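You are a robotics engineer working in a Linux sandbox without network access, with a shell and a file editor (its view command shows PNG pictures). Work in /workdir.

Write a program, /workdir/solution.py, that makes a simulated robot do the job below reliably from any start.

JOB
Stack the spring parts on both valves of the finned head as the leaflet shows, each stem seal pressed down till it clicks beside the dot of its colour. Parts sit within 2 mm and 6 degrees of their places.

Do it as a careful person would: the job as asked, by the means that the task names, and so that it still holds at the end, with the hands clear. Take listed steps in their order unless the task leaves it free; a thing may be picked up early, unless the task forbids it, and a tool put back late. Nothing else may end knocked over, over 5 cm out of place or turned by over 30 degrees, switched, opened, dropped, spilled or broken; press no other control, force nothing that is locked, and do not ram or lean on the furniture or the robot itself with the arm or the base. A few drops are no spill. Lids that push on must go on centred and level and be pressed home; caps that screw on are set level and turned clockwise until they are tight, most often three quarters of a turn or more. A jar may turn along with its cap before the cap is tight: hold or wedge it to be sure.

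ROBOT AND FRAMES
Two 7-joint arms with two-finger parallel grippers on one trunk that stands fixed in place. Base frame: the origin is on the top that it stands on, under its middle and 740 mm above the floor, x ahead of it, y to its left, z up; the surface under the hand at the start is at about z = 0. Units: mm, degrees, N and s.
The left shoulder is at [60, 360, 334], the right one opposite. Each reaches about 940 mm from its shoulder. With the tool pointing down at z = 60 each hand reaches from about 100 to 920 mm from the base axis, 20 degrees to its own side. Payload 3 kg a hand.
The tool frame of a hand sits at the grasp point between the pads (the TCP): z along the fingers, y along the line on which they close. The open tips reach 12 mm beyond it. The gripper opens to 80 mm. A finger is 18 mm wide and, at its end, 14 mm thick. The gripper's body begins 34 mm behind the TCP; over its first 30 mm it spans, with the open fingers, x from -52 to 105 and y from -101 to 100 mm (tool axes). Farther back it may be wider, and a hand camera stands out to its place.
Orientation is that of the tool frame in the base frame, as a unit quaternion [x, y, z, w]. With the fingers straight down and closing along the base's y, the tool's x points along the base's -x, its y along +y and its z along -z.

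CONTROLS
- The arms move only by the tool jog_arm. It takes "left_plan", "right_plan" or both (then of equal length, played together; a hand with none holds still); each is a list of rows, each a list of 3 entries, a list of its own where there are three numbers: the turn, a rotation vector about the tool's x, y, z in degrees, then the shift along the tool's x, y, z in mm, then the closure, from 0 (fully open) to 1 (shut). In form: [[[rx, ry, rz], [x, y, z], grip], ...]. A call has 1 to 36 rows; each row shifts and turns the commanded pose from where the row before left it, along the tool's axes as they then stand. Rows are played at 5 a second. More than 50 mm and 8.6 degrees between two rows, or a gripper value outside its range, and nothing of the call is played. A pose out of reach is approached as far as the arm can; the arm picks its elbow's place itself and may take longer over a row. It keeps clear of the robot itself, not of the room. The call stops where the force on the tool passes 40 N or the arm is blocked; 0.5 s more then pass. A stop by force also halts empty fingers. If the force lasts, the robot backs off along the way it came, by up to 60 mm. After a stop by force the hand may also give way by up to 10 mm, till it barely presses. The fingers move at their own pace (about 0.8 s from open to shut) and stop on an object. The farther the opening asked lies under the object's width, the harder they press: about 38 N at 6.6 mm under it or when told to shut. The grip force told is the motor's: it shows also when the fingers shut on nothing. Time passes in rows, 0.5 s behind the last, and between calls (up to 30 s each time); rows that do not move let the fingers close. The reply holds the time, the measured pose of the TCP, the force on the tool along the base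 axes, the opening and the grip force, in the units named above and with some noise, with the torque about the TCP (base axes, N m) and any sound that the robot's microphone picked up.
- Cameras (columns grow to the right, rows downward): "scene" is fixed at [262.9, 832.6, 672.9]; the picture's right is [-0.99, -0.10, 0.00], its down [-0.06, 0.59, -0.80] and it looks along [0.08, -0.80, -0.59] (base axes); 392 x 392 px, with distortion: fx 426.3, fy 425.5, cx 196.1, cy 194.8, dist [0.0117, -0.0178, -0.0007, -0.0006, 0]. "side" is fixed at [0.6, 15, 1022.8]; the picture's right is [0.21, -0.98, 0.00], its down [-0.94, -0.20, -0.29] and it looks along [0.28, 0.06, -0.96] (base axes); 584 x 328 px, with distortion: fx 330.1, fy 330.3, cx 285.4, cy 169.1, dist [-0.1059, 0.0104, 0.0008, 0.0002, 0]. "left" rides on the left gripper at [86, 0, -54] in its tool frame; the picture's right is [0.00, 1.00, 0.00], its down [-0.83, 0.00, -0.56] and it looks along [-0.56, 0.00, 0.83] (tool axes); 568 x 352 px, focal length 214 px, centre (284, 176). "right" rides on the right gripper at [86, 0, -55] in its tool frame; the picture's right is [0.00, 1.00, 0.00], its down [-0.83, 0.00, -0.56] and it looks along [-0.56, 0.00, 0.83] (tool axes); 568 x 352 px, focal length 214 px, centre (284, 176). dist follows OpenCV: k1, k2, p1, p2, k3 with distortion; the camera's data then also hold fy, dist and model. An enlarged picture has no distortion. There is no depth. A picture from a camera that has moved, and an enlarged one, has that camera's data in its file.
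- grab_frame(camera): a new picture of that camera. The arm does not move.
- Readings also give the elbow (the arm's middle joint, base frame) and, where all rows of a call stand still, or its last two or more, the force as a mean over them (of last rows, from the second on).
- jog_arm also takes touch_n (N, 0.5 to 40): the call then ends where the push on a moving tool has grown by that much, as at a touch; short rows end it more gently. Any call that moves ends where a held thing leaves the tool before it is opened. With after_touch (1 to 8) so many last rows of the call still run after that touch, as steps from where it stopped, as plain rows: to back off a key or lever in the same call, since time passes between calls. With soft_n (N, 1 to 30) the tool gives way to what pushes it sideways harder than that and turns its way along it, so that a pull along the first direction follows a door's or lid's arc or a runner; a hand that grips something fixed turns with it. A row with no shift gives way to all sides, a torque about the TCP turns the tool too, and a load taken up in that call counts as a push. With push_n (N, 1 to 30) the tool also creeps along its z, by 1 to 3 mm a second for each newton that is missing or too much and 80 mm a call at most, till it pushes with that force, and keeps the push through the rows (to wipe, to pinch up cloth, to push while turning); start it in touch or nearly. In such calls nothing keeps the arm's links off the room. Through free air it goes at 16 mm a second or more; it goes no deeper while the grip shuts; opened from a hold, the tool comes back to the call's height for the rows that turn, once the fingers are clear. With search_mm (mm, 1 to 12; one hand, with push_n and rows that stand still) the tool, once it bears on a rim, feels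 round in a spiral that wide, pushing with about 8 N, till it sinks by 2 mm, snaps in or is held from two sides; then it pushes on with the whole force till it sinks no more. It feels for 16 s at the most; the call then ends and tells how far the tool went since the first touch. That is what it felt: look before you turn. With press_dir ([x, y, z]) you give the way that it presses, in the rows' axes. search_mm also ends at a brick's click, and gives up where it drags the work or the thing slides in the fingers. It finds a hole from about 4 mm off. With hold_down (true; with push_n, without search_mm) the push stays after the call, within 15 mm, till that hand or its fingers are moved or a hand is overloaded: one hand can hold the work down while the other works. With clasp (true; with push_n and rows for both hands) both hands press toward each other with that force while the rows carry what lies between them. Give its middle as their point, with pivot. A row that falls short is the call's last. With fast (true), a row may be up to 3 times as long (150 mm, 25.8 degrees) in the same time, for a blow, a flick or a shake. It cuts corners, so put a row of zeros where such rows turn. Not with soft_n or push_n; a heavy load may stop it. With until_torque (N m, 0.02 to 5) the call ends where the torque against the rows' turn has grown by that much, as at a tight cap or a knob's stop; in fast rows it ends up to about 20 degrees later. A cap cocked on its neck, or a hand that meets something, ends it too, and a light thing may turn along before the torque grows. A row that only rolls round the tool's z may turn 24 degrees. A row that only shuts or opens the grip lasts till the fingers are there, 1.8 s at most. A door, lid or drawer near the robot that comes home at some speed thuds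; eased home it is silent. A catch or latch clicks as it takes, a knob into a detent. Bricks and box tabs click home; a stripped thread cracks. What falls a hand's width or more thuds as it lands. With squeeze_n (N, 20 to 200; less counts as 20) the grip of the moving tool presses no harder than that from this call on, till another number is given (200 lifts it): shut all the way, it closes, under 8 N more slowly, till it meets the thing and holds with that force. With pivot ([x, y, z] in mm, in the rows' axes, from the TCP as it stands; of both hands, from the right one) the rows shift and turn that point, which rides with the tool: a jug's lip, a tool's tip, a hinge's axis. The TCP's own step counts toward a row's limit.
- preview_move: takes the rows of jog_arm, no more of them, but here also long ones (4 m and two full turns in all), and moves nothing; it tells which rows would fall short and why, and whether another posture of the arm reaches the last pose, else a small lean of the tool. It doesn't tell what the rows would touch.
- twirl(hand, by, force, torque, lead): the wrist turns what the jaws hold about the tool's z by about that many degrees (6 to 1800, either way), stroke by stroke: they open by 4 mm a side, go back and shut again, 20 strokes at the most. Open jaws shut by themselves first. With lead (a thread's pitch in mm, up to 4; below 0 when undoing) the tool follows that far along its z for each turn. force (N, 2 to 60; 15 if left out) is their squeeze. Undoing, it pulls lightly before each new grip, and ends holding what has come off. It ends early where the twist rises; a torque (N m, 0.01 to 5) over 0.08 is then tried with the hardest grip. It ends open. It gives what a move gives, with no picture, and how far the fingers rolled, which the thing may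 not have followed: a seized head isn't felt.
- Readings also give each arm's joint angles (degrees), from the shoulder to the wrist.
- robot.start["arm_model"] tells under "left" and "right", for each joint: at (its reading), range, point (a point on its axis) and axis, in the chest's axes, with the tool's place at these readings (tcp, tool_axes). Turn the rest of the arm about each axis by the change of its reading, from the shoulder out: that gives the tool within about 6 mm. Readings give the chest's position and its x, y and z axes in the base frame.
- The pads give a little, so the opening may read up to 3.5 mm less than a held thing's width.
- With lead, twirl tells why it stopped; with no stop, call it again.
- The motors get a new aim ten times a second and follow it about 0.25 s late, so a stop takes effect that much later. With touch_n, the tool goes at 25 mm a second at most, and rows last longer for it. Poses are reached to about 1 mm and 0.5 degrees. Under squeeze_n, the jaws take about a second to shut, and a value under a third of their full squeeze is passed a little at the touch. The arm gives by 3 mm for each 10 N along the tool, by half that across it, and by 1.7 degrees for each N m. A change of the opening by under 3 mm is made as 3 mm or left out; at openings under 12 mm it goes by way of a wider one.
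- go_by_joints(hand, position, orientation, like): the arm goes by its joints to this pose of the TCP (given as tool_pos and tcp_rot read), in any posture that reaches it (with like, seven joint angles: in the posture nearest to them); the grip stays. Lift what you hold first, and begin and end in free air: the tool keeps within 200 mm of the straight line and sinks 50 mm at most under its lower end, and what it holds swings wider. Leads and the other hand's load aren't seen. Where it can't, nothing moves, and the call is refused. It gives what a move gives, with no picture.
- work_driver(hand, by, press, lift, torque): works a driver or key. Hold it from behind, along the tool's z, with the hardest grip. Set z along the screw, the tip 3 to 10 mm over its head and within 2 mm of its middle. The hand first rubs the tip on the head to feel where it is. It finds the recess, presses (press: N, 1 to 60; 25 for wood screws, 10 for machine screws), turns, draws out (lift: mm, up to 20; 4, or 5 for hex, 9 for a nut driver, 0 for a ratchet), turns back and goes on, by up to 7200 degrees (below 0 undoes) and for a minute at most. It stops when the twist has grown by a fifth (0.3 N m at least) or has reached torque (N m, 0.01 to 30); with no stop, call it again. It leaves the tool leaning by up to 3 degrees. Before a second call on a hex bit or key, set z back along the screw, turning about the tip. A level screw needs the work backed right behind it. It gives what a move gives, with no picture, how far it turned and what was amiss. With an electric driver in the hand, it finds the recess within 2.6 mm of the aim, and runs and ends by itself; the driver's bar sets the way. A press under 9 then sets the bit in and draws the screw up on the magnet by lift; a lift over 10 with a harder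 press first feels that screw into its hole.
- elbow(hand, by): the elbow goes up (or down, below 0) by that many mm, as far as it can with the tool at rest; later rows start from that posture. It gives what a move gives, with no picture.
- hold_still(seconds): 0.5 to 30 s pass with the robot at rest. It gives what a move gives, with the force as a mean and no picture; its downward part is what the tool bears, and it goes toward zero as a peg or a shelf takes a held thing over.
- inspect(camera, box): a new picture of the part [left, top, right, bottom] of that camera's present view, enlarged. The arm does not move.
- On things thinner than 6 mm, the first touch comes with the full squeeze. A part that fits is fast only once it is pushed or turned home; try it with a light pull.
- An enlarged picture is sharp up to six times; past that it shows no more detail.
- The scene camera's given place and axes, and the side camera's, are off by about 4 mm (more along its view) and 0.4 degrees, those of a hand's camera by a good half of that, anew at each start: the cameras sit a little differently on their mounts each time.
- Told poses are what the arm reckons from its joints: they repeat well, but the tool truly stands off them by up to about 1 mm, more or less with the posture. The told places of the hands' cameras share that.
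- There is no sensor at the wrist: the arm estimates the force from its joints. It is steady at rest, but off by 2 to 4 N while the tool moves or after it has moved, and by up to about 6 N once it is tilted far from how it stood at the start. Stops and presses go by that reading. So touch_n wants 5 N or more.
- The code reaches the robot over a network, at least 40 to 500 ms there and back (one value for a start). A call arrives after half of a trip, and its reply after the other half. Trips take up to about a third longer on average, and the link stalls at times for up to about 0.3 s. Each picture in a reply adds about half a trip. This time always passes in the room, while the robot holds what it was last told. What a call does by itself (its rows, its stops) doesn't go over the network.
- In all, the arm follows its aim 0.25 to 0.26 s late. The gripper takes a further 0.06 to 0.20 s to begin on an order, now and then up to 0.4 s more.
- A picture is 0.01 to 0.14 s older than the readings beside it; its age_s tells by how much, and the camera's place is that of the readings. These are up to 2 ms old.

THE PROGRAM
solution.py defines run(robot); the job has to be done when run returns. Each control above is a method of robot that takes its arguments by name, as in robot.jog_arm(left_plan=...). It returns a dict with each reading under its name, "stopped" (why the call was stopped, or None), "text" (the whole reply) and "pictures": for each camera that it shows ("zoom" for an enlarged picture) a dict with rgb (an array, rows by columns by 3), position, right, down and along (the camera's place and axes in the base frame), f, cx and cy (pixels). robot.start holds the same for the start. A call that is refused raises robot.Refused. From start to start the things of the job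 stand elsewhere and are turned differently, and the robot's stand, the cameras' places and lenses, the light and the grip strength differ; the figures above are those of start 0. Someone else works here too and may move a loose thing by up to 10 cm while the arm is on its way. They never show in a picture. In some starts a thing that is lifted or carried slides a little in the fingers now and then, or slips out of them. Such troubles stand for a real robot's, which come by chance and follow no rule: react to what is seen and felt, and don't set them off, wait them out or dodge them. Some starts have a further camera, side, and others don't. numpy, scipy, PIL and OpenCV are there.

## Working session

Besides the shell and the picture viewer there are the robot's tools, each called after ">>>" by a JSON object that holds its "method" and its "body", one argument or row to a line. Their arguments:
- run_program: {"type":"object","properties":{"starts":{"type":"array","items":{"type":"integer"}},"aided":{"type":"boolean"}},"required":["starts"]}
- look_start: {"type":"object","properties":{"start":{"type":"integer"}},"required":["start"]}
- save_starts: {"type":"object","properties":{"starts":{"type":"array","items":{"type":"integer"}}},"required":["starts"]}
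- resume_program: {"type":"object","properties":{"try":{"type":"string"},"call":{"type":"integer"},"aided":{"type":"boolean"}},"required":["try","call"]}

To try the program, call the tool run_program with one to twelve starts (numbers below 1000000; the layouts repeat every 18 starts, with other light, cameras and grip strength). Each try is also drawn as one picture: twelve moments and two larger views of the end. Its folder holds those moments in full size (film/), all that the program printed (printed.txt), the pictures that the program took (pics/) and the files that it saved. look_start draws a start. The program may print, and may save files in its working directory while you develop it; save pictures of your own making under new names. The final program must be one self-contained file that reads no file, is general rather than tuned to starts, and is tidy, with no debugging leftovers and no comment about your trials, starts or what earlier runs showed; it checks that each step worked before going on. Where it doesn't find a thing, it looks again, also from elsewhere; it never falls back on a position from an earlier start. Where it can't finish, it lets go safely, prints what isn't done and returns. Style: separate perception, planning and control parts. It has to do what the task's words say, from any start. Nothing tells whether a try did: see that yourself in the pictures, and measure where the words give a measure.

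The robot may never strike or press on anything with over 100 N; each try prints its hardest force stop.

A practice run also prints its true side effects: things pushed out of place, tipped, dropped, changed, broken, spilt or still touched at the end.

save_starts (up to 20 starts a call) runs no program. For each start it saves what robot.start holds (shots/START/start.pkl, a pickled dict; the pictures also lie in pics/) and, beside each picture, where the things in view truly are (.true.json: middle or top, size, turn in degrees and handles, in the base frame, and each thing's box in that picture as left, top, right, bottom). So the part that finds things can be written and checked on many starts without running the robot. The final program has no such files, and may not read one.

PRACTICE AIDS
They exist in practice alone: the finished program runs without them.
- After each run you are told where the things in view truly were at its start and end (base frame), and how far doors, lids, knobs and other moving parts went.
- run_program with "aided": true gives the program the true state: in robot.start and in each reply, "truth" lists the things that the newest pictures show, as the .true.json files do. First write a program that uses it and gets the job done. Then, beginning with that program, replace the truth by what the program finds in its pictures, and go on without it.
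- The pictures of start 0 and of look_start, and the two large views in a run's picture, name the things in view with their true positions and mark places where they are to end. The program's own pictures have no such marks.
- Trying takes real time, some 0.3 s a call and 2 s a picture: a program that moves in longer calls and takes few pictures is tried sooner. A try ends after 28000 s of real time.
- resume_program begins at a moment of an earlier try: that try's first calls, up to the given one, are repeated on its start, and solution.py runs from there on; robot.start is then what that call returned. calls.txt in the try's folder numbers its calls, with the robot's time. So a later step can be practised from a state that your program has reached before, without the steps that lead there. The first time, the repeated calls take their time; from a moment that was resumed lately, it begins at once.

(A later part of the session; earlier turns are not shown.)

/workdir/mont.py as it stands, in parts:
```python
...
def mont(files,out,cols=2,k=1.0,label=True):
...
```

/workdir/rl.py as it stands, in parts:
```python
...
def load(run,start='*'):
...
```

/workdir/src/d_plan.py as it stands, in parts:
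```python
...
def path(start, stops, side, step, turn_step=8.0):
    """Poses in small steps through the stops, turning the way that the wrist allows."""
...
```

>>> {"method": "run_program", "body": {
  "starts": [300,301,302,303,304,305,306,307,308,309,310,311],
  "aided": false
}}

```text
start 300: the program ran to its end; ended at 2677 s after 2525 calls; force stops 0; side effects: none; picture: runs/068_start300/film.png
truly, at the start (base frame, mm): finned head middle [250.0, -101.0, 54.0], turned -12.0 degrees; spring seat middle [273.0, 54.0, 16.0], turned -87.0 degrees; inner spring middle [270.0, -312.0, 23.0], turned -103.0 degrees; outer spring middle [255.0, -380.0, 25.0], turned -103.0 degrees; spring retainer middle [267.0, 164.0, 16.0], turned -87.0 degrees; spring seat middle [329.0, 58.0, 16.0], turned -87.0 degrees; inner spring middle [325.0, -324.0, 23.0], turned -103.0 degrees; outer spring middle [309.0, -392.0, 25.0], turned -103.0 degrees; spring retainer middle [323.0, 167.0, 16.0], turned -87.0 degrees; green stem seal middle [270.0, 109.0, 11.0], turned -87.0 degrees; red stem seal middle [326.0, 112.0, 11.0], turned -87.0 degrees; spring leaflet middle [569.0, -214.0, 133.0], turned -88.0 degrees; spring tray middle [290.0, -352.0, 8.0], turned -103.0 degrees
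truly, at the end (base frame, mm): finned head middle [246.0, -100.0, 54.0], turned -12.0 degrees; spring seat middle [275.0, -107.0, 61.0], turned -121.0 degrees; inner spring middle [274.0, -106.0, 81.0], turned -104.0 degrees; outer spring middle [275.0, -107.0, 81.0], turned -103.0 degrees; spring retainer middle [275.0, -106.0, 99.0], turned -74.0 degrees; spring seat middle [218.0, -95.0, 61.0], turned -103.0 degrees; inner spring middle [218.0, -95.0, 81.0], turned -103.0 degrees; outer spring middle [218.0, -95.0, 81.0], turned -103.0 degrees; spring retainer middle [517.0, -7.0, 8.0], turned -73.0 degrees; seal tray middle [298.0, 111.0, 9.0], turned -87.0 degrees; spring leaflet middle [569.0, -214.0, 133.0], turned -88.0 degrees
Looking again: the spring seat slipped out of the fingers
Looking again: the spring retainer slipped out of the fingers
Looking again: the spring retainer slipped out of the fingers
Looking again: the spring retainer can't be found
Looking again: the spring retainer can't be found
Looking again: the spring retainer can't be found
Looking again: the spring retainer can't be found
Looking again: the spring retainer can't be found
Looking again: the spring retainer can't be found
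Looking again: the spring retainer can't be found
Looking again: the spring retainer can't be found
Looking again: the spring retainer can't be found
Looking again: no hand can get at the spring retainer
Giving up: the spring retainer can't be brought home. Not done: spring retainer by the green dot

start 301: the program ran to its end; ended at 614 s after 407 calls; force stops 0; side effects: none; picture: runs/068_start301/film.png
truly, at the start (base frame, mm): finned head middle [185.0, -19.0, 54.0], turned -90.0 degrees; spring seat middle [222.0, 155.0, 16.0], turned -90.0 degrees; inner spring middle [199.0, -207.0, 23.0], turned -92.0 degrees; outer spring middle [196.0, -277.0, 25.0], turned -92.0 degrees; spring retainer middle [222.0, 265.0, 16.0], turned -90.0 degrees; spring seat middle [278.0, 155.0, 16.0], turned -90.0 degrees; inner spring middle [255.0, -210.0, 23.0], turned -92.0 degrees; outer spring middle [252.0, -280.0, 25.0], turned -92.0 degrees; spring retainer middle [278.0, 265.0, 16.0], turned -90.0 degrees; spring leaflet middle [477.0, -84.0, 133.0], turned -84.0 degrees; seal tray middle [250.0, 210.0, 9.0], turned -90.0 degrees
truly, at the end (base frame, mm): finned head middle [184.0, -19.0, 54.0], turned -90.0 degrees; spring seat middle [184.0, -48.0, 61.0], turned -46.0 degrees; inner spring middle [185.0, -48.0, 81.0], turned -92.0 degrees; outer spring middle [184.0, -48.0, 81.0], turned 73.0 degrees; spring retainer middle [184.0, -48.0, 99.0], turned -106.0 degrees; spring seat middle [184.0, 10.0, 61.0], turned -30.0 degrees; inner spring middle [184.0, 10.0, 81.0], turned -122.0 degrees; outer spring middle [184.0, 9.0, 81.0], turned -138.0 degrees; spring retainer middle [184.0, 10.0, 99.0], turned -91.0 degrees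; green stem seal middle [185.0, 10.0, 71.0], turned -90.0 degrees; red stem seal middle [184.0, -48.0, 71.0], turned -90.0 degrees; spring leaflet middle [477.0, -84.0, 133.0], turned -84.0 degrees; seal tray middle [249.0, 208.0, 9.0], turned -90.0 degrees; spring tray middle [226.0, -244.0, 8.0], turned -92.0 degrees

start 302: the program ran to its end; ended at 596 s after 419 calls; force stops 0; side effects: none; picture: runs/068_start302/film.png
truly, at the start (base frame, mm): finned head middle [185.0, 61.0, 54.0], turned 74.0 degrees; spring seat middle [227.0, 206.0, 16.0], turned -91.0 degrees; inner spring middle [232.0, -202.0, 23.0], turned -59.0 degrees; outer spring middle [267.0, -262.0, 25.0], turned -59.0 degrees; spring retainer middle [230.0, 316.0, 16.0], turned -91.0 degrees; spring seat middle [283.0, 205.0, 16.0], turned -91.0 degrees; inner spring middle [280.0, -174.0, 23.0], turned -59.0 degrees; outer spring middle [315.0, -234.0, 25.0], turned -59.0 degrees; spring retainer middle [286.0, 315.0, 16.0], turned -91.0 degrees; green stem seal middle [229.0, 261.0, 11.0], turned -91.0 degrees; red stem seal middle [285.0, 260.0, 11.0], turned -91.0 degrees; spring leaflet middle [515.0, 98.0, 133.0], turned -87.0 degrees; spring tray middle [273.0, -218.0, 8.0], turned -59.0 degrees
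truly, at the end (base frame, mm): finned head middle [185.0, 61.0, 54.0], turned 74.0 degrees; spring seat middle [193.0, 89.0, 61.0], turned 157.0 degrees; inner spring middle [177.0, 33.0, 81.0], turned -29.0 degrees; outer spring middle [177.0, 33.0, 81.0], turned -15.0 degrees; spring retainer middle [193.0, 89.0, 99.0], turned -90.0 degrees; spring seat middle [177.0, 33.0, 61.0], turned -62.0 degrees; inner spring middle [194.0, 89.0, 81.0], turned -60.0 degrees; outer spring middle [194.0, 89.0, 81.0], turned -30.0 degrees; spring retainer middle [177.0, 33.0, 99.0], turned -91.0 degrees; green stem seal middle [177.0, 33.0, 71.0], turned -91.0 degrees; red stem seal middle [193.0, 89.0, 71.0], turned -90.0 degrees; spring leaflet middle [515.0, 98.0, 133.0], turned -87.0 degrees; spring tray middle [273.0, -218.0, 8.0], turned -59.0 degrees; seal tray middle [256.0, 261.0, 9.0], turned -91.0 degrees

start 303: the program ran to its end; ended at 524 s after 438 calls; force stops 0; side effects: none; picture: runs/068_start303/film.png
truly, at the start (base frame, mm): finned head middle [330.0, -39.0, 54.0], turned -175.0 degrees; spring seat middle [283.0, 98.0, 16.0], turned -81.0 degrees; inner spring middle [284.0, -267.0, 23.0], turned -78.0 degrees; outer spring middle [299.0, -336.0, 25.0], turned -78.0 degrees; spring retainer middle [267.0, 207.0, 16.0], turned -81.0 degrees; spring seat middle [339.0, 107.0, 16.0], turned -81.0 degrees; inner spring middle [339.0, -255.0, 23.0], turned -78.0 degrees; outer spring middle [354.0, -324.0, 25.0], turned -78.0 degrees; spring retainer middle [322.0, 215.0, 16.0], turned -81.0 degrees; green stem seal middle [275.0, 152.0, 11.0], turned -81.0 degrees; red stem seal middle [330.0, 161.0, 11.0], turned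 -81.0 degrees; spring leaflet middle [539.0, -65.0, 133.0], turned -93.0 degrees; spring tray middle [319.0, -296.0, 8.0], turned -78.0 degrees; seal tray middle [303.0, 157.0, 9.0], turned -81.0 degrees
truly, at the end (base frame, mm): finned head middle [327.0, -38.0, 54.0], turned -174.0 degrees; spring seat middle [298.0, -42.0, 61.0], turned -80.0 degrees; inner spring middle [356.0, -36.0, 81.0], turned -108.0 degrees; outer spring middle [356.0, -36.0, 81.0], turned -107.0 degrees; spring retainer middle [298.0, -42.0, 99.0], turned -79.0 degrees; spring seat middle [356.0, -36.0, 61.0], turned -81.0 degrees; inner spring middle [298.0, -42.0, 81.0], turned -48.0 degrees; outer spring middle [298.0, -42.0, 81.0], turned -77.0 degrees; spring retainer middle [356.0, -36.0, 99.0], turned -81.0 degrees; green stem seal middle [356.0, -36.0, 71.0], turned -80.0 degrees; red stem seal middle [298.0, -41.0, 71.0], turned -80.0 degrees; spring leaflet middle [539.0, -65.0, 133.0], turned -93.0 degrees; seal tray middle [302.0, 155.0, 9.0], turned -81.0 degrees

start 304: the program ran to its end; ended at 653 s after 539 calls; force stops 0; side effects: none; picture: runs/068_start304/film.png
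truly, at the start (base frame, mm): finned head middle [335.0, -38.0, 54.0], turned -170.0 degrees; spring seat middle [278.0, 148.0, 16.0], turned -80.0 degrees; inner spring middle [275.0, -236.0, 23.0], turned -69.0 degrees; outer spring middle [300.0, -301.0, 25.0], turned -69.0 degrees; spring retainer middle [258.0, 256.0, 16.0], turned -80.0 degrees; spring seat middle [333.0, 158.0, 16.0], turned -80.0 degrees; inner spring middle [327.0, -215.0, 23.0], turned -69.0 degrees; outer spring middle [352.0, -280.0, 25.0], turned -69.0 degrees; spring retainer middle [313.0, 266.0, 16.0], turned -80.0 degrees; green stem seal middle [268.0, 202.0, 11.0], turned -80.0 degrees; red stem seal middle [323.0, 212.0, 11.0], turned -80.0 degrees; spring leaflet middle [572.0, 51.0, 133.0], turned -89.0 degrees; seal tray middle [296.0, 207.0, 9.0], turned -80.0 degrees; spring tray middle [313.0, -258.0, 8.0], turned -69.0 degrees
truly, at the end (base frame, mm): finned head middle [336.0, -36.0, 54.0], turned -170.0 degrees; spring seat middle [307.0, -41.0, 61.0], turned -76.0 degrees; inner spring middle [307.0, -41.0, 81.0], turned -67.0 degrees; outer spring middle [365.0, -31.0, 81.0], turned -113.0 degrees; spring retainer middle [307.0, -41.0, 99.0], turned -79.0 degrees; spring seat middle [364.0, -31.0, 61.0], turned -78.0 degrees; inner spring middle [365.0, -31.0, 81.0], turned -79.0 degrees; outer spring middle [307.0, -41.0, 81.0], turned -10.0 degrees; spring retainer middle [364.0, -31.0, 99.0], turned -79.0 degrees; green stem seal middle [364.0, -31.0, 71.0], turned -81.0 degrees; red stem seal middle [307.0, -41.0, 71.0], turned -80.0 degrees; spring leaflet middle [572.0, 51.0, 133.0], turned -89.0 degrees; seal tray middle [296.0, 207.0, 9.0], turned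 -80.0 degrees; spring tray middle [314.0, -258.0, 8.0], turned -69.0 degrees
Looking again: the inner spring slipped out of the fingers

start 305: the program ran to its end; ended at 637 s after 435 calls; force stops 0; side effects: none; picture: runs/068_start305/film.png
truly, at the start (base frame, mm): finned head middle [263.0, -110.0, 54.0], turned 152.0 degrees; spring seat middle [222.0, 55.0, 16.0], turned -90.0 degrees; inner spring middle [238.0, -325.0, 23.0], turned -68.0 degrees; outer spring middle [264.0, -390.0, 25.0], turned -68.0 degrees; spring retainer middle [222.0, 165.0, 16.0], turned -90.0 degrees; spring seat middle [278.0, 55.0, 16.0], turned -90.0 degrees; inner spring middle [290.0, -304.0, 23.0], turned -68.0 degrees; outer spring middle [316.0, -369.0, 25.0], turned -68.0 degrees; spring retainer middle [278.0, 165.0, 16.0], turned -90.0 degrees; green stem seal middle [222.0, 110.0, 11.0], turned -90.0 degrees; red stem seal middle [278.0, 110.0, 11.0], turned -90.0 degrees; spring leaflet middle [495.0, -97.0, 133.0], turned -87.0 degrees; spring tray middle [277.0, -347.0, 8.0], turned -68.0 degrees; seal tray middle [250.0, 110.0, 9.0], turned -90.0 degrees
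truly, at the end (base frame, mm): finned head middle [263.0, -111.0, 54.0], turned 152.0 degrees; spring seat middle [288.0, -124.0, 61.0], turned -105.0 degrees; inner spring middle [288.0, -124.0, 81.0], turned -38.0 degrees; outer spring middle [288.0, -124.0, 81.0], turned -24.0 degrees; spring retainer middle [289.0, -124.0, 99.0], turned -82.0 degrees; spring seat middle [237.0, -97.0, 61.0], turned -120.0 degrees; inner spring middle [237.0, -97.0, 81.0], turned -69.0 degrees; outer spring middle [238.0, -98.0, 81.0], turned -98.0 degrees; spring retainer middle [237.0, -97.0, 99.0], turned -90.0 degrees; green stem seal middle [288.0, -124.0, 71.0], turned -104.0 degrees; red stem seal middle [237.0, -97.0, 71.0], turned -105.0 degrees; spring leaflet middle [495.0, -97.0, 133.0], turned -87.0 degrees; seal tray middle [250.0, 110.0, 9.0], turned -90.0 degrees

start 306: the program ran to its end; ended at 573 s after 451 calls; force stops 0; side effects: none; picture: runs/068_start306/film.png
truly, at the start (base frame, mm): finned head middle [193.0, 26.0, 54.0], turned 162.0 degrees; spring seat middle [222.0, 205.0, 16.0], turned -90.0 degrees; inner spring middle [229.0, -141.0, 23.0], turned -98.0 degrees; outer spring middle [220.0, -210.0, 25.0], turned -98.0 degrees; spring retainer middle [222.0, 315.0, 16.0], turned -90.0 degrees; spring seat middle [278.0, 205.0, 16.0], turned -90.0 degrees; inner spring middle [285.0, -149.0, 23.0], turned -98.0 degrees; outer spring middle [275.0, -218.0, 25.0], turned -98.0 degrees; spring retainer middle [278.0, 315.0, 16.0], turned -90.0 degrees; spring leaflet middle [516.0, 94.0, 133.0], turned -73.0 degrees; seal tray middle [250.0, 260.0, 9.0], turned -90.0 degrees
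truly, at the end (base frame, mm): finned head middle [192.0, 26.0, 54.0], turned 162.0 degrees; spring seat middle [165.0, 35.0, 61.0], turned -104.0 degrees; inner spring middle [165.0, 35.0, 81.0], turned -67.0 degrees; outer spring middle [165.0, 34.0, 81.0], turned -100.0 degrees; spring retainer middle [165.0, 35.0, 99.0], turned -75.0 degrees; spring seat middle [220.0, 17.0, 61.0], turned -105.0 degrees; inner spring middle [220.0, 18.0, 81.0], turned -127.0 degrees; outer spring middle [220.0, 17.0, 81.0], turned -143.0 degrees; spring retainer middle [220.0, 17.0, 99.0], turned -90.0 degrees; green stem seal middle [220.0, 17.0, 71.0], turned -91.0 degrees; red stem seal middle [165.0, 35.0, 71.0], turned -91.0 degrees; spring leaflet middle [516.0, 94.0, 133.0], turned -73.0 degrees; spring tray middle [252.0, -179.0, 8.0], turned -98.0 degrees; seal tray middle [250.0, 259.0, 9.0], turned -90.0 degrees
Looking again: the outer spring slipped out of the fingers

start 307: the program ran to its end; ended at 682 s after 528 calls; force stops 0; side effects: none; picture: runs/068_start307/film.png
truly, at the start (base frame, mm): finned head middle [283.0, -3.0, 54.0], turned 54.0 degrees; spring seat middle [272.0, 155.0, 16.0], turned -90.0 degrees; inner spring middle [259.0, -225.0, 23.0], turned -93.0 degrees; outer spring middle [255.0, -295.0, 25.0], turned -93.0 degrees; spring retainer middle [272.0, 265.0, 16.0], turned -90.0 degrees; spring seat middle [328.0, 155.0, 16.0], turned -90.0 degrees; inner spring middle [315.0, -228.0, 23.0], turned -93.0 degrees; outer spring middle [311.0, -298.0, 25.0], turned -93.0 degrees; spring retainer middle [328.0, 265.0, 16.0], turned -90.0 degrees; green stem seal middle [272.0, 210.0, 11.0], turned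 -90.0 degrees; red stem seal middle [328.0, 210.0, 11.0], turned -90.0 degrees; spring leaflet middle [556.0, -33.0, 133.0], turned -75.0 degrees; seal tray middle [300.0, 210.0, 9.0], turned -90.0 degrees
truly, at the end (base frame, mm): finned head middle [283.0, -3.0, 54.0], turned 54.0 degrees; spring seat middle [300.0, 21.0, 61.0], turned -75.0 degrees; inner spring middle [300.0, 21.0, 81.0], turned 165.0 degrees; outer spring middle [300.0, 20.0, 81.0], turned -63.0 degrees; spring retainer middle [299.0, 20.0, 99.0], turned -89.0 degrees; spring seat middle [266.0, -27.0, 61.0], turned -15.0 degrees; inner spring middle [266.0, -27.0, 81.0], turned -93.0 degrees; outer spring middle [266.0, -27.0, 81.0], turned -63.0 degrees; spring retainer middle [266.0, -27.0, 99.0], turned -89.0 degrees; green stem seal middle [266.0, -27.0, 71.0], turned -75.0 degrees; spring leaflet middle [556.0, -33.0, 133.0], turned -75.0 degrees; seal tray middle [301.0, 211.0, 9.0], turned -90.0 degrees; spring tray middle [285.0, -262.0, 8.0], turned -93.0 degrees
Looking again: the inner spring slipped out of the fingers

start 308: the program ran to its end; ended at 613 s after 500 calls; force stops 0; side effects: none; picture: runs/068_start308/film.png
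truly, at the start (base frame, mm): finned head middle [314.0, 0.0, 54.0], turned -151.0 degrees; spring seat middle [272.0, 155.0, 16.0], turned -90.0 degrees; inner spring middle [270.0, -237.0, 23.0], turned -80.0 degrees; outer spring middle [282.0, -306.0, 25.0], turned -80.0 degrees; spring retainer middle [272.0, 265.0, 16.0], turned -90.0 degrees; spring seat middle [328.0, 155.0, 16.0], turned -90.0 degrees; inner spring middle [325.0, -227.0, 23.0], turned -80.0 degrees; outer spring middle [337.0, -296.0, 25.0], turned -80.0 degrees; spring retainer middle [328.0, 265.0, 16.0], turned -90.0 degrees; green stem seal middle [272.0, 210.0, 11.0], turned -90.0 degrees; red stem seal middle [328.0, 210.0, 11.0], turned -90.0 degrees; spring leaflet middle [548.0, -49.0, 133.0], turned -88.0 degrees; seal tray middle [300.0, 210.0, 9.0], turned -90.0 degrees; spring tray middle [304.0, -267.0, 8.0], turned -80.0 degrees
truly, at the end (base frame, mm): finned head middle [319.0, -76.0, 54.0], turned -149.0 degrees; spring seat middle [344.0, -61.0, 61.0], turned -75.0 degrees; inner spring middle [344.0, -61.0, 81.0], turned -48.0 degrees; outer spring middle [344.0, -61.0, 81.0], turned -34.0 degrees; spring retainer middle [344.0, -61.0, 99.0], turned -90.0 degrees; spring seat middle [295.0, -91.0, 61.0], turned -44.0 degrees; inner spring middle [294.0, -91.0, 81.0], turned -90.0 degrees; outer spring middle [294.0, -91.0, 81.0], turned -79.0 degrees; spring retainer middle [294.0, -91.0, 99.0], turned -91.0 degrees; green stem seal middle [344.0, -61.0, 71.0], turned -75.0 degrees; red stem seal middle [294.0, -91.0, 71.0], turned -75.0 degrees; spring leaflet middle [548.0, -49.0, 133.0], turned -88.0 degrees; seal tray middle [300.0, 211.0, 9.0], turned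 -90.0 degrees; spring tray middle [304.0, -266.0, 8.0], turned -80.0 degrees
Looking again: the head isn't where it was
Looking again: the spring seat is caught on an edge

start 309: the program ran to its end; ended at 589 s after 405 calls; force stops 0; side effects: none; picture: runs/068_start309/film.png
truly, at the start (base frame, mm): finned head middle [321.0, -95.0, 54.0], turned -22.0 degrees; spring seat middle [276.0, 55.0, 16.0], turned -87.0 degrees; inner spring middle [270.0, -305.0, 23.0], turned -76.0 degrees; outer spring middle [287.0, -373.0, 25.0], turned -76.0 degrees; spring retainer middle [271.0, 165.0, 16.0], turned -87.0 degrees; spring seat middle [332.0, 57.0, 16.0], turned -87.0 degrees; inner spring middle [325.0, -292.0, 23.0], turned -76.0 degrees; outer spring middle [342.0, -360.0, 25.0], turned -76.0 degrees; spring retainer middle [327.0, 167.0, 16.0], turned -87.0 degrees; green stem seal middle [273.0, 110.0, 11.0], turned -87.0 degrees; red stem seal middle [329.0, 112.0, 11.0], turned -87.0 degrees; spring leaflet middle [561.0, -68.0, 133.0], turned -80.0 degrees; spring tray middle [306.0, -332.0, 8.0], turned -76.0 degrees; seal tray middle [301.0, 111.0, 9.0], turned -87.0 degrees
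truly, at the end (base frame, mm): finned head middle [322.0, -95.0, 54.0], turned -22.0 degrees; spring seat middle [295.0, -83.0, 61.0], turned -44.0 degrees; inner spring middle [295.0, -84.0, 81.0], turned -74.0 degrees; outer spring middle [295.0, -83.0, 81.0], turned -76.0 degrees; spring retainer middle [295.0, -83.0, 99.0], turned -87.0 degrees; spring seat middle [348.0, -106.0, 61.0], turned -103.0 degrees; inner spring middle [348.0, -106.0, 81.0], turned -75.0 degrees; outer spring middle [348.0, -105.0, 81.0], turned -75.0 degrees; spring retainer middle [348.0, -106.0, 99.0], turned -73.0 degrees; green stem seal middle [295.0, -84.0, 71.0], turned -88.0 degrees; red stem seal middle [348.0, -106.0, 71.0], turned -90.0 degrees; seal tray middle [302.0, 111.0, 9.0], turned -88.0 degrees; spring leaflet middle [561.0, -68.0, 133.0], turned -80.0 degrees

start 310: the program ran to its end; ended at 576 s after 445 calls; force stops 0; side effects: none; picture: runs/068_start310/film.png
truly, at the start (base frame, mm): finned head middle [261.0, -9.0, 54.0], turned -10.0 degrees; spring seat middle [272.0, 155.0, 16.0], turned -90.0 degrees; inner spring middle [284.0, -232.0, 23.0], turned -79.0 degrees; outer spring middle [297.0, -301.0, 25.0], turned -79.0 degrees; spring retainer middle [272.0, 265.0, 16.0], turned -90.0 degrees; spring seat middle [328.0, 155.0, 16.0], turned -90.0 degrees; inner spring middle [339.0, -221.0, 23.0], turned -79.0 degrees; outer spring middle [352.0, -290.0, 25.0], turned -79.0 degrees; spring retainer middle [328.0, 265.0, 16.0], turned -90.0 degrees; green stem seal middle [272.0, 210.0, 11.0], turned -90.0 degrees; red stem seal middle [328.0, 210.0, 11.0], turned -90.0 degrees; spring leaflet middle [574.0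, 79.0, 133.0], turned -87.0 degrees; seal tray middle [300.0, 210.0, 9.0], turned -90.0 degrees
truly, at the end (base frame, mm): finned head middle [261.0, -10.0, 54.0], turned -10.0 degrees; spring seat middle [290.0, -15.0, 61.0], turned -105.0 degrees; inner spring middle [290.0, -15.0, 81.0], turned -78.0 degrees; outer spring middle [290.0, -15.0, 81.0], turned -79.0 degrees; spring retainer middle [290.0, -15.0, 99.0], turned -64.0 degrees; spring seat middle [233.0, -4.0, 61.0], turned -135.0 degrees; inner spring middle [233.0, -4.0, 81.0], turned -78.0 degrees; outer spring middle [233.0, -4.0, 81.0], turned -78.0 degrees; spring retainer middle [233.0, -4.0, 99.0], turned -90.0 degrees; green stem seal middle [233.0, -4.0, 71.0], turned -90.0 degrees; red stem seal middle [290.0, -15.0, 71.0], turned -90.0 degrees; spring leaflet middle [574.0, 79.0, 133.0], turned -87.0 degrees; seal tray middle [301.0, 210.0, 9.0], turned -90.0 degrees; spring tray middle [318.0, -261.0, 8.0], turned -79.0 degrees

start 311: the program ran to its end; ended at 620 s after 448 calls; force stops 0; side effects: none; picture: runs/068_start311/film.png
truly, at the start (base frame, mm): finned head middle [310.0, 2.0, 54.0], turned 107.0 degrees; spring seat middle [272.0, 155.0, 16.0], turned -90.0 degrees; inner spring middle [247.0, -188.0, 23.0], turned -87.0 degrees; outer spring middle [251.0, -258.0, 25.0], turned -87.0 degrees; spring retainer middle [272.0, 265.0, 16.0], turned -90.0 degrees; spring seat middle [328.0, 155.0, 16.0], turned -90.0 degrees; inner spring middle [303.0, -185.0, 23.0], turned -87.0 degrees; outer spring middle [307.0, -255.0, 25.0], turned -87.0 degrees; spring retainer middle [328.0, 265.0, 16.0], turned -90.0 degrees; green stem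 seal middle [272.0, 210.0, 11.0], turned -90.0 degrees; red stem seal middle [328.0, 210.0, 11.0], turned -90.0 degrees; spring leaflet middle [565.0, -86.0, 133.0], turned -92.0 degrees; seal tray middle [300.0, 210.0, 9.0], turned -90.0 degrees
truly, at the end (base frame, mm): finned head middle [310.0, 2.0, 54.0], turned 107.0 degrees; spring seat middle [319.0, -25.0, 61.0], turned -90.0 degrees; inner spring middle [319.0, -26.0, 81.0], turned -58.0 degrees; outer spring middle [319.0, -26.0, 81.0], turned -44.0 degrees; spring retainer middle [319.0, -26.0, 99.0], turned -90.0 degrees; spring seat middle [302.0, 30.0, 61.0], turned -148.0 degrees; inner spring middle [302.0, 30.0, 81.0], turned -88.0 degrees; outer spring middle [302.0, 30.0, 81.0], turned -118.0 degrees; spring retainer middle [302.0, 30.0, 99.0], turned -90.0 degrees; green stem seal middle [319.0, -26.0, 71.0], turned -78.0 degrees; red stem seal middle [302.0, 30.0, 71.0], turned -90.0 degrees; spring leaflet middle [565.0, -86.0, 133.0], turned -92.0 degrees; seal tray middle [300.0, 210.0, 9.0], turned -90.0 degrees; spring tray middle [277.0, -222.0, 8.0], turned -87.0 degrees
```

View /workdir/runs/068_start300/film.png

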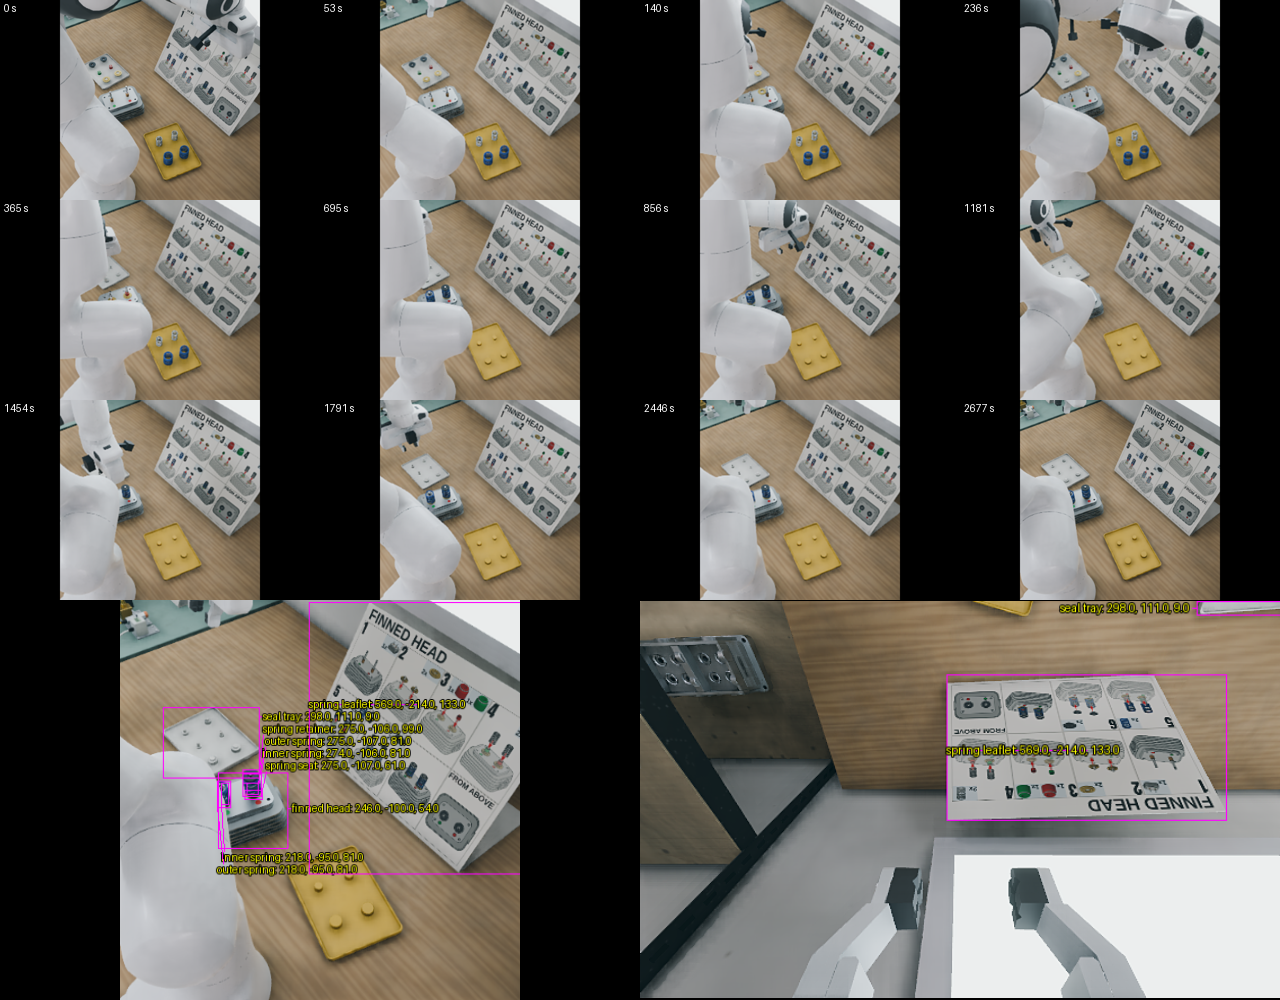

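```bash
cd /workdir && ls runs/068_start300 runs/068_start300/film; ls runs/068_start300/pics | wc -l; head -c 1500 runs/068_start300/calls.txt; grep -n -i "thud\|heard" runs/068_start300/calls.txt | head; cat pic.py
```

```text
runs/068_start300:
calls.txt
film
film.png
pics
printed.txt
solution.py

runs/068_start300/film:
00_0s.png
01_53s.png
02_140s.png
03_236s.png
04_365s.png
05_695s.png
06_856s.png
07_1181s.png
08_1454s.png
09_1791s.png
10_2446s.png
11_2677s.png
866
1 1.2 s jog_arm
2 2.6 s jog_arm
3 3.8 s jog_arm
4 4.8 s jog_arm
5 4.9 s preview_move
6 8.1 s jog_arm
7 9.3 s hold_still
8 9.4 s preview_move
9 10.9 s jog_arm
10 12.2 s hold_still
11 12.2 s grab_frame
12 13.9 s inspect
13 14.5 s preview_move
14 15.7 s jog_arm
15 16.9 s hold_still
16 17.0 s inspect
17 17.6 s preview_move
18 22.6 s jog_arm
19 23.8 s hold_still
20 23.9 s inspect
21 24.7 s preview_move
22 26.1 s jog_arm
23 27.3 s hold_still
24 27.4 s inspect
25 28.2 s preview_move
26 30.9 s jog_arm
27 32.1 s hold_still
28 32.2 s inspect
29 32.9 s preview_move
30 36.1 s jog_arm
31 37.3 s hold_still
32 37.4 s inspect
33 38.2 s preview_move
34 40.0 s jog_arm
35 41.2 s hold_still
36 42.6 s jog_arm
37 43.8 s jog_arm
38 45.0 s jog_arm
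39 46.2 s elbow
40 47.4 s hold_still
41 48.7 s jog_arm
42 48.8 s preview_move
43 51.8 s jog_arm
44 53.0 s hold_still
45 53.1 s preview_move
46 53.9 s jog_arm
47 55.1 s hold_still
48 55.3 s grab_frame
49 57.1 s inspect
50 57.6 s preview_move
51 59.1 s jog_arm
52 60.3 s hold_still
53 60.4 s inspect
54 61.1 s preview_move
55 66.2 s jog_arm
56 67.3 s hold_still
57 67.5 s inspect
58 68.3 s preview_move
59 69.7 s jog_arm
60 70.9 s hold_still
61 71.0 s inspect
62 71.8 s preview_move
63 74.4 s jog_arm
64 75.6 s hold_still
65 75.7 s inspect
66 76.5 s preview_move
67 79.7 s jog_arm
68 80.9 s hold_still
69 81.0 s inspect
70 81.9 s preview_move
71 83.5 s jog_arm
72 84.7 s hold_still
73 84.8 s preview_move
74 85.6 s jog_arm
75 86.8 s hold_still
76 86.9 s grab_frame
77 # pic.py run start out cols k call1 call2 ... : montage of the pictures taken by those calls
import sys,glob,os,pickle,mont
def files(run,start):
    d=glob.glob(f'/workdir/runs/{int(run):03d}_start{start}')[0]
    it=pickle.load(open(d+'/log.pkl','rb'))
    fs=[f for f in sorted(glob.glob(d+'/pics/*.png'),key=lambda f:int(os.path.basename(f).split('_')[0])) if not os.path.basename(f).startswith('000')]
    m={};i=0
    for n,(name,k,r,_) in enumerate(it,1):
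        for c in r['pics']: m[n]=fs[i]; i+=1
    return m
if __name__=='__main__':
    m=files(sys.argv[1],sys.argv[2])
    mont.mont([m[int(c)] for c in sys.argv[6:]],sys.argv[3],int(sys.argv[4]),float(sys.argv[5]))
```

```bash
cd /workdir && cat runs/068_start300/printed.txt | head -5; ls runs/068_start300/pics | head -12; cat mont.py; python - <<'E'
import glob,os,json,numpy as np
d='/workdir/runs/068_start300'
calls=[l.split() for l in open(d+'/calls.txt')]
pc=[(int(c[0]),float(c[1]),c[3]) for c in calls if c[3] in('grab_frame','inspect')]
fs=sorted(glob.glob(d+'/pics/*.png'),key=lambda f:int(os.path.basename(f).split('_')[0]))
fs=[f for f in fs if not os.path.basename(f).startswith('000')]
print(len(pc),len(fs))
for (n,t,k),f in zip(pc,fs):
    if k=='grab_frame':
        j=json.load(open(f[:-4]+'.json'))
        print(n,t,os.path.basename(f),np.round(j['position']))
E
```

```text
Looking again: the spring seat slipped out of the fingers
Looking again: the spring retainer slipped out of the fingers
Looking again: the spring retainer slipped out of the fingers
Looking again: the spring retainer can't be found
Looking again: the spring retainer can't be found
000_left.json
000_left.png
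000_right.json
000_right.png
000_scene.json
000_scene.png
000_side.json
000_side.png
012_left.json
012_left.png
013_zoom.json
013_zoom.png
import sys,cv2,numpy as np
def mont(files,out,cols=2,k=1.0,label=True):
    ims=[cv2.imread(f) if isinstance(f,str) else f for f in files]
    ims=[cv2.resize(i,None,fx=k,fy=k,interpolation=cv2.INTER_CUBIC if k>1 else cv2.INTER_AREA) for i in ims]
    H=max(i.shape[0] for i in ims);W=max(i.shape[1] for i in ims)
    rows=(len(ims)+cols-1)//cols
    c=np.zeros((rows*H,cols*W,3),np.uint8)
    for n,i in enumerate(ims):
        r,q=divmod(n,cols); c[r*H:r*H+i.shape[0],q*W:q*W+i.shape[1]]=i
        if label and isinstance(files[n],str): cv2.putText(c,files[n].split('/')[-1][:-4],(q*W+3,r*H+14),0,0.5,(0,0,255),1)
    cv2.imwrite(out,c)
if __name__=='__main__':
    mont(sys.argv[4:],sys.argv[1],int(sys.argv[2]),float(sys.argv[3]))
429 429
11 12.2 012_left.png [219.  -2. 434.]
48 55.3 056_right.png [219.  -0. 434.]
76 86.9 089_right.png [220.  -0. 434.]
114 131.2 133_right.png [220.  -1. 434.]
148 190.9 172_left.png [220.  -0. 434.]
334 430.7 373_left.png [220.  -1. 433.]
457 592.6 502_right.png [220.  -0. 434.]
510 657.7 557_right.png [220.   0. 434.]
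564 737.2 613_right.png [220.  -0. 433.]
639 806.9 689_right.png [249.   0. 453.]
707 839.2 758_right.png [228. 169. 394.]
749 879.0 801_right.png [ 230. -170.  394.]
763 899.5 815_right.png [310.  -1. 395.]
785 937.5 838_right.png [180.   0. 394.]
809 953.1 862_left.png [220.  -1. 434.]
871 1068.8 927_left.png [250.  -2. 453.]
900 1105.7 956_left.png [230. 170. 394.]
905 1109.7 961_left.png [ 230. -170.  393.]
919 1132.9 976_left.png [310.  -0. 392.]
933 1156.8 990_left.png [179.  -1. 392.]
949 1171.4 1006_right.png [219.  -0. 434.]
1038 1244.4 1097_right.png [249.  -1. 453.]
1097 1274.7 1156_right.png [231. 169. 394.]
1153 1303.8 1212_right.png [ 229. -171.  394.]
1167 1322.8 1227_right.png [310.   0. 394.]
1205 1359.6 1265_right.png [180.   0. 393.]
1241 1376.2 1301_left.png [220.  -0. 434.]
1333 1485.3 1395_left.png [249.  -1. 454.]
1340 1489.7 1402_left.png [229. 169. 394.]
1353 1508.2 1415_left.png [ 229. -171.  393.]
1367 1526.2 1429_left.png [310.   1. 393.]
1381 1548.7 1444_left.png [180.  -1. 393.]
1397 1563.0 1460_right.png [219.  -1. 434.]
1484 1657.4 1548_right.png [250.  -1. 454.]
1558 1697.6 1622_right.png [231. 172. 396.]
1584 1705.4 1649_right.png [ 228. -170.  393.]
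1590 1709.0 1655_right.png [310.  -1. 394.]
1625 1749.4 1690_right.png [180.  -1. 394.]
1649 1765.1 1714_left.png [220.  -0. 434.]
1713 1892.1 1780_left.png [250.  -1. 453.]
1749 1943.7 1816_left.png [230. 168. 393.]
1755 1949.7 1822_left.png [ 231. -169.  396.]
1761 1954.0 1828_left.png [309.  -2. 393.]
1775 1977.7 1842_left.png [179.  -2. 394.]
1805 2010.4 1873_right.png [219.   1. 434.]
1900 2101.7 1969_right.png [250.  -1. 454.]
1956 2133.6 2025_right.png [230. 169. 394.]
1982 2177.9 2051_right.png [ 230. -170.  394.]
1988 2181.5 2057_right.png [310.  -1. 394.]
2002 2203.4 2071_right.png [179.  -2. 394.]
2059 2223.4 2129_left.png [220.   1. 434.]
2129 2334.5 2200_left.png [248.   0. 453.]
2165 2384.5 2236_left.png [229. 169. 394.]
2178 2402.8 2249_left.png [ 230. -170.  395.]
2192 2421.6 2263_left.png [310.  -1. 394.]
2206 2443.6 2277_left.png [180.  -1. 394.]
2222 2457.8 2294_right.png [220.  -0. 434.]
2291 2522.9 2363_right.png [249.  -2. 452.]
2375 2556.7 2447_right.png [230. 171. 393.]
2422 2584.7 2495_right.png [ 230. -169.  395.]
2428 2588.2 2501_right.png [309.  -0. 395.]
2458 2612.1 2531_right.png [180.  -1. 394.]
2495 2629.1 2568_left.png [220.  -1. 434.]
```

```bash
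cd /workdir && P=runs/068_start300/pics; python mont.py /tmp/m.png 2 1.3 $P/557_right.png $P/613_right.png $P/758_right.png $P/815_right.png $P/862_left.png $P/956_left.png
```

```text
(no output)
```

View /tmp/m.png

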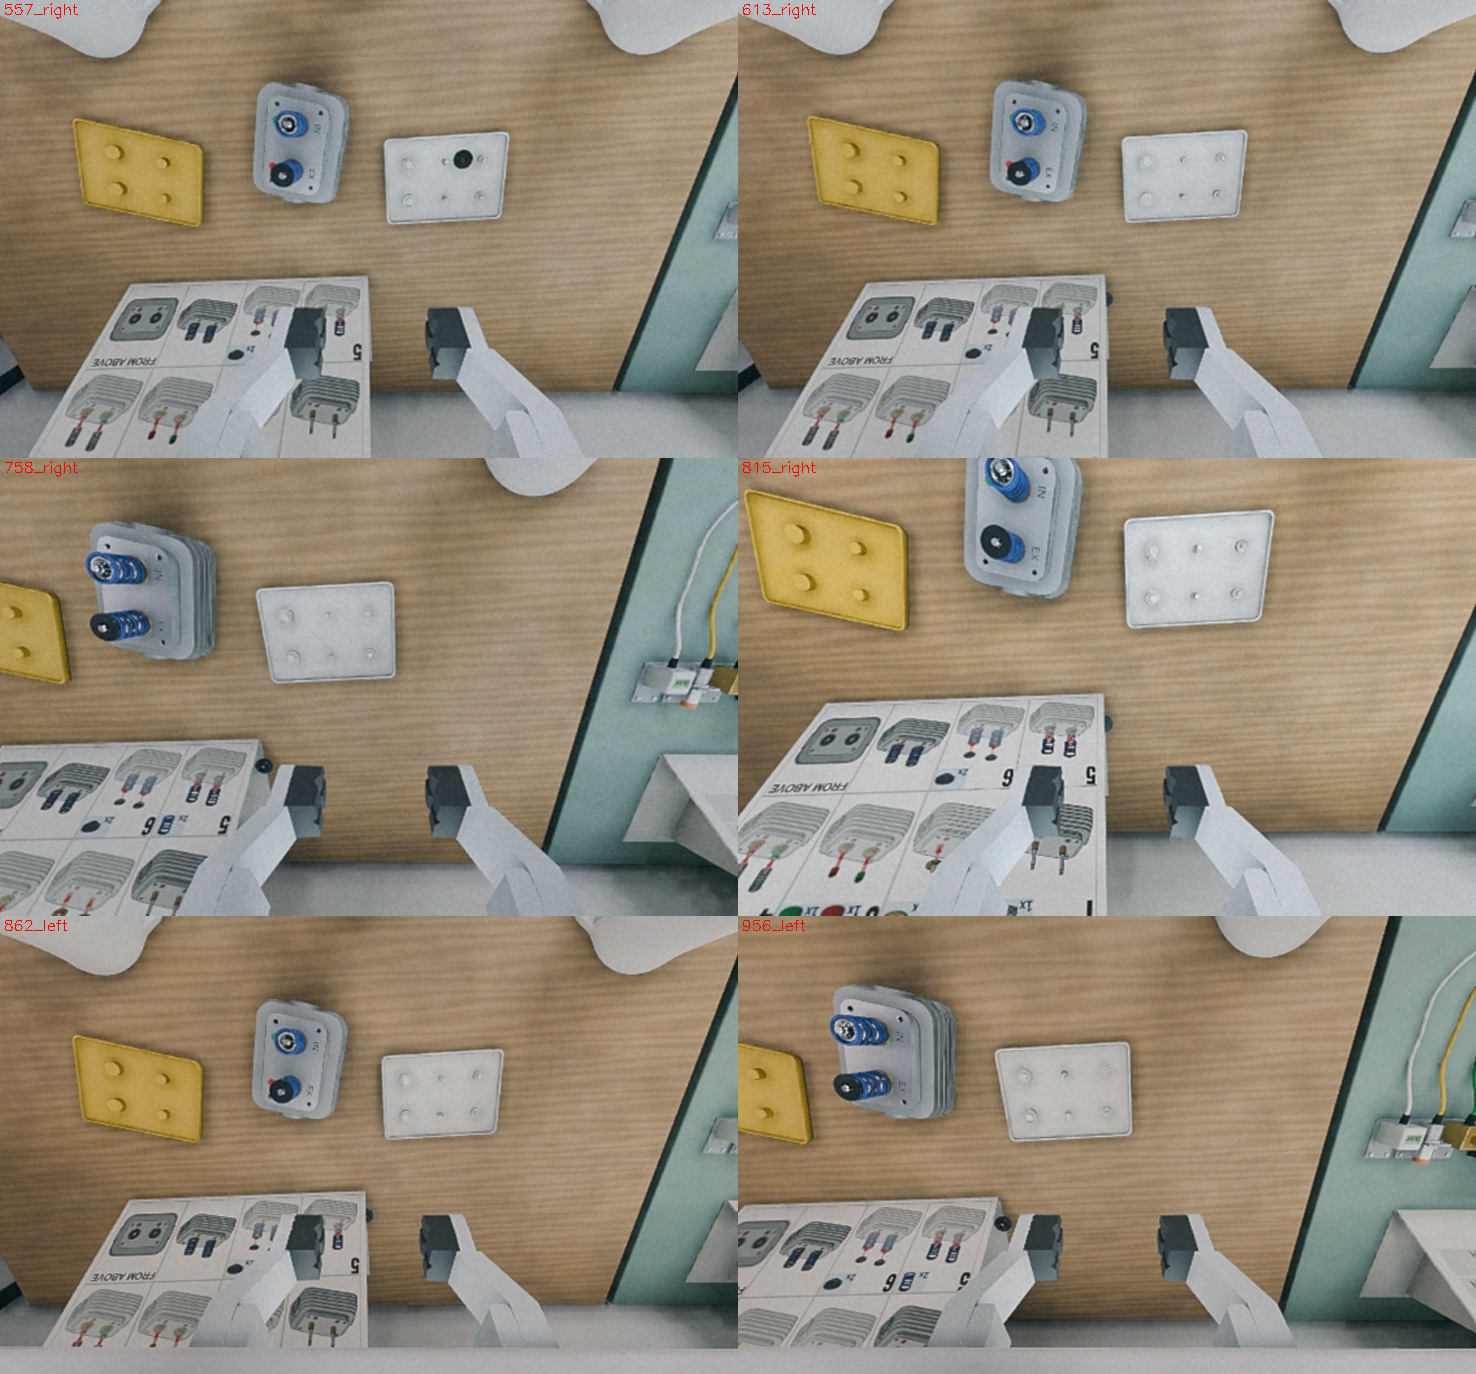

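```bash
cd /workdir && awk '$1>=505 && $1<=565' runs/068_start300/calls.txt | tr '\n' ';'; echo; P=runs/068_start300/pics; python - <<'E'
import glob,os,json,numpy as np,mont
P='/workdir/runs/068_start300/pics'
fs=[f for f in sorted(glob.glob(P+'/*.png'),key=lambda f:int(os.path.basename(f).split('_')[0])) if 545<int(os.path.basename(f).split('_')[0])<614]
for f in fs:
    j=json.load(open(f[:-4]+'.json')); print(os.path.basename(f),np.round(j['position']),np.round(j['along'],2))
mont.mont(fs,'/tmp/m.png',4,0.6)
E
```

```text
505 654.2 s jog_arm;506 655.5 s hold_still;507 655.6 s preview_move;508 656.4 s jog_arm;509 657.6 s hold_still;510 657.7 s grab_frame;511 659.5 s inspect;512 660.0 s inspect;513 660.3 s inspect;514 660.8 s preview_move;515 666.4 s jog_arm;516 667.6 s hold_still;517 667.7 s inspect;518 667.9 s preview_move;519 670.9 s jog_arm;520 672.1 s hold_still;521 672.2 s inspect;522 678.8 s preview_move;523 681.8 s jog_arm;524 683.0 s hold_still;525 683.1 s inspect;526 683.4 s preview_move;527 686.4 s jog_arm;528 687.5 s hold_still;529 687.6 s inspect;530 695.4 s preview_move;531 697.2 s jog_arm;532 700.5 s jog_arm;533 701.7 s hold_still;534 701.8 s inspect;535 703.7 s jog_arm;536 704.8 s jog_arm;537 706.0 s hold_still;538 708.1 s jog_arm;539 709.5 s jog_arm;540 710.6 s hold_still;541 711.9 s jog_arm;542 713.1 s jog_arm;543 713.2 s preview_move;544 716.2 s jog_arm;545 717.5 s hold_still;546 717.6 s preview_move;547 719.0 s jog_arm;548 720.4 s jog_arm;549 721.8 s jog_arm;550 723.3 s jog_arm;551 724.5 s hold_still;552 725.9 s jog_arm;553 726.9 s jog_arm;554 727.9 s jog_arm;555 728.1 s preview_move;556 731.7 s jog_arm;557 732.9 s hold_still;558 733.0 s preview_move;559 733.8 s jog_arm;560 735.0 s hold_still;561 735.0 s preview_move;562 735.9 s jog_arm;563 737.1 s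 hold_still;564 737.2 s grab_frame;565 739.1 s inspect;
557_right.png [220.   0. 434.] [ 0.34 -0.01 -0.94]
558_zoom.png [220.   0. 434.] [ 0.34 -0.01 -0.94]
559_zoom.png [220.   0. 434.] [ 0.34 -0.01 -0.94]
560_zoom.png [220.   0. 434.] [ 0.34 -0.01 -0.94]
564_zoom.png [408. 168. 190.] [-0.56 -0.   -0.83]
568_zoom.png [324.  81. 189.] [-0.    0.56 -0.83]
572_zoom.png [352. 133. 190.] [-0.56 -0.01 -0.83]
576_zoom.png [265.  46. 190.] [ 0.    0.56 -0.83]
582_zoom.png [206.  74. 117.] [ 0.4   0.4  -0.83]
613_right.png [220.  -0. 433.] [ 0.35 -0.   -0.94]
```

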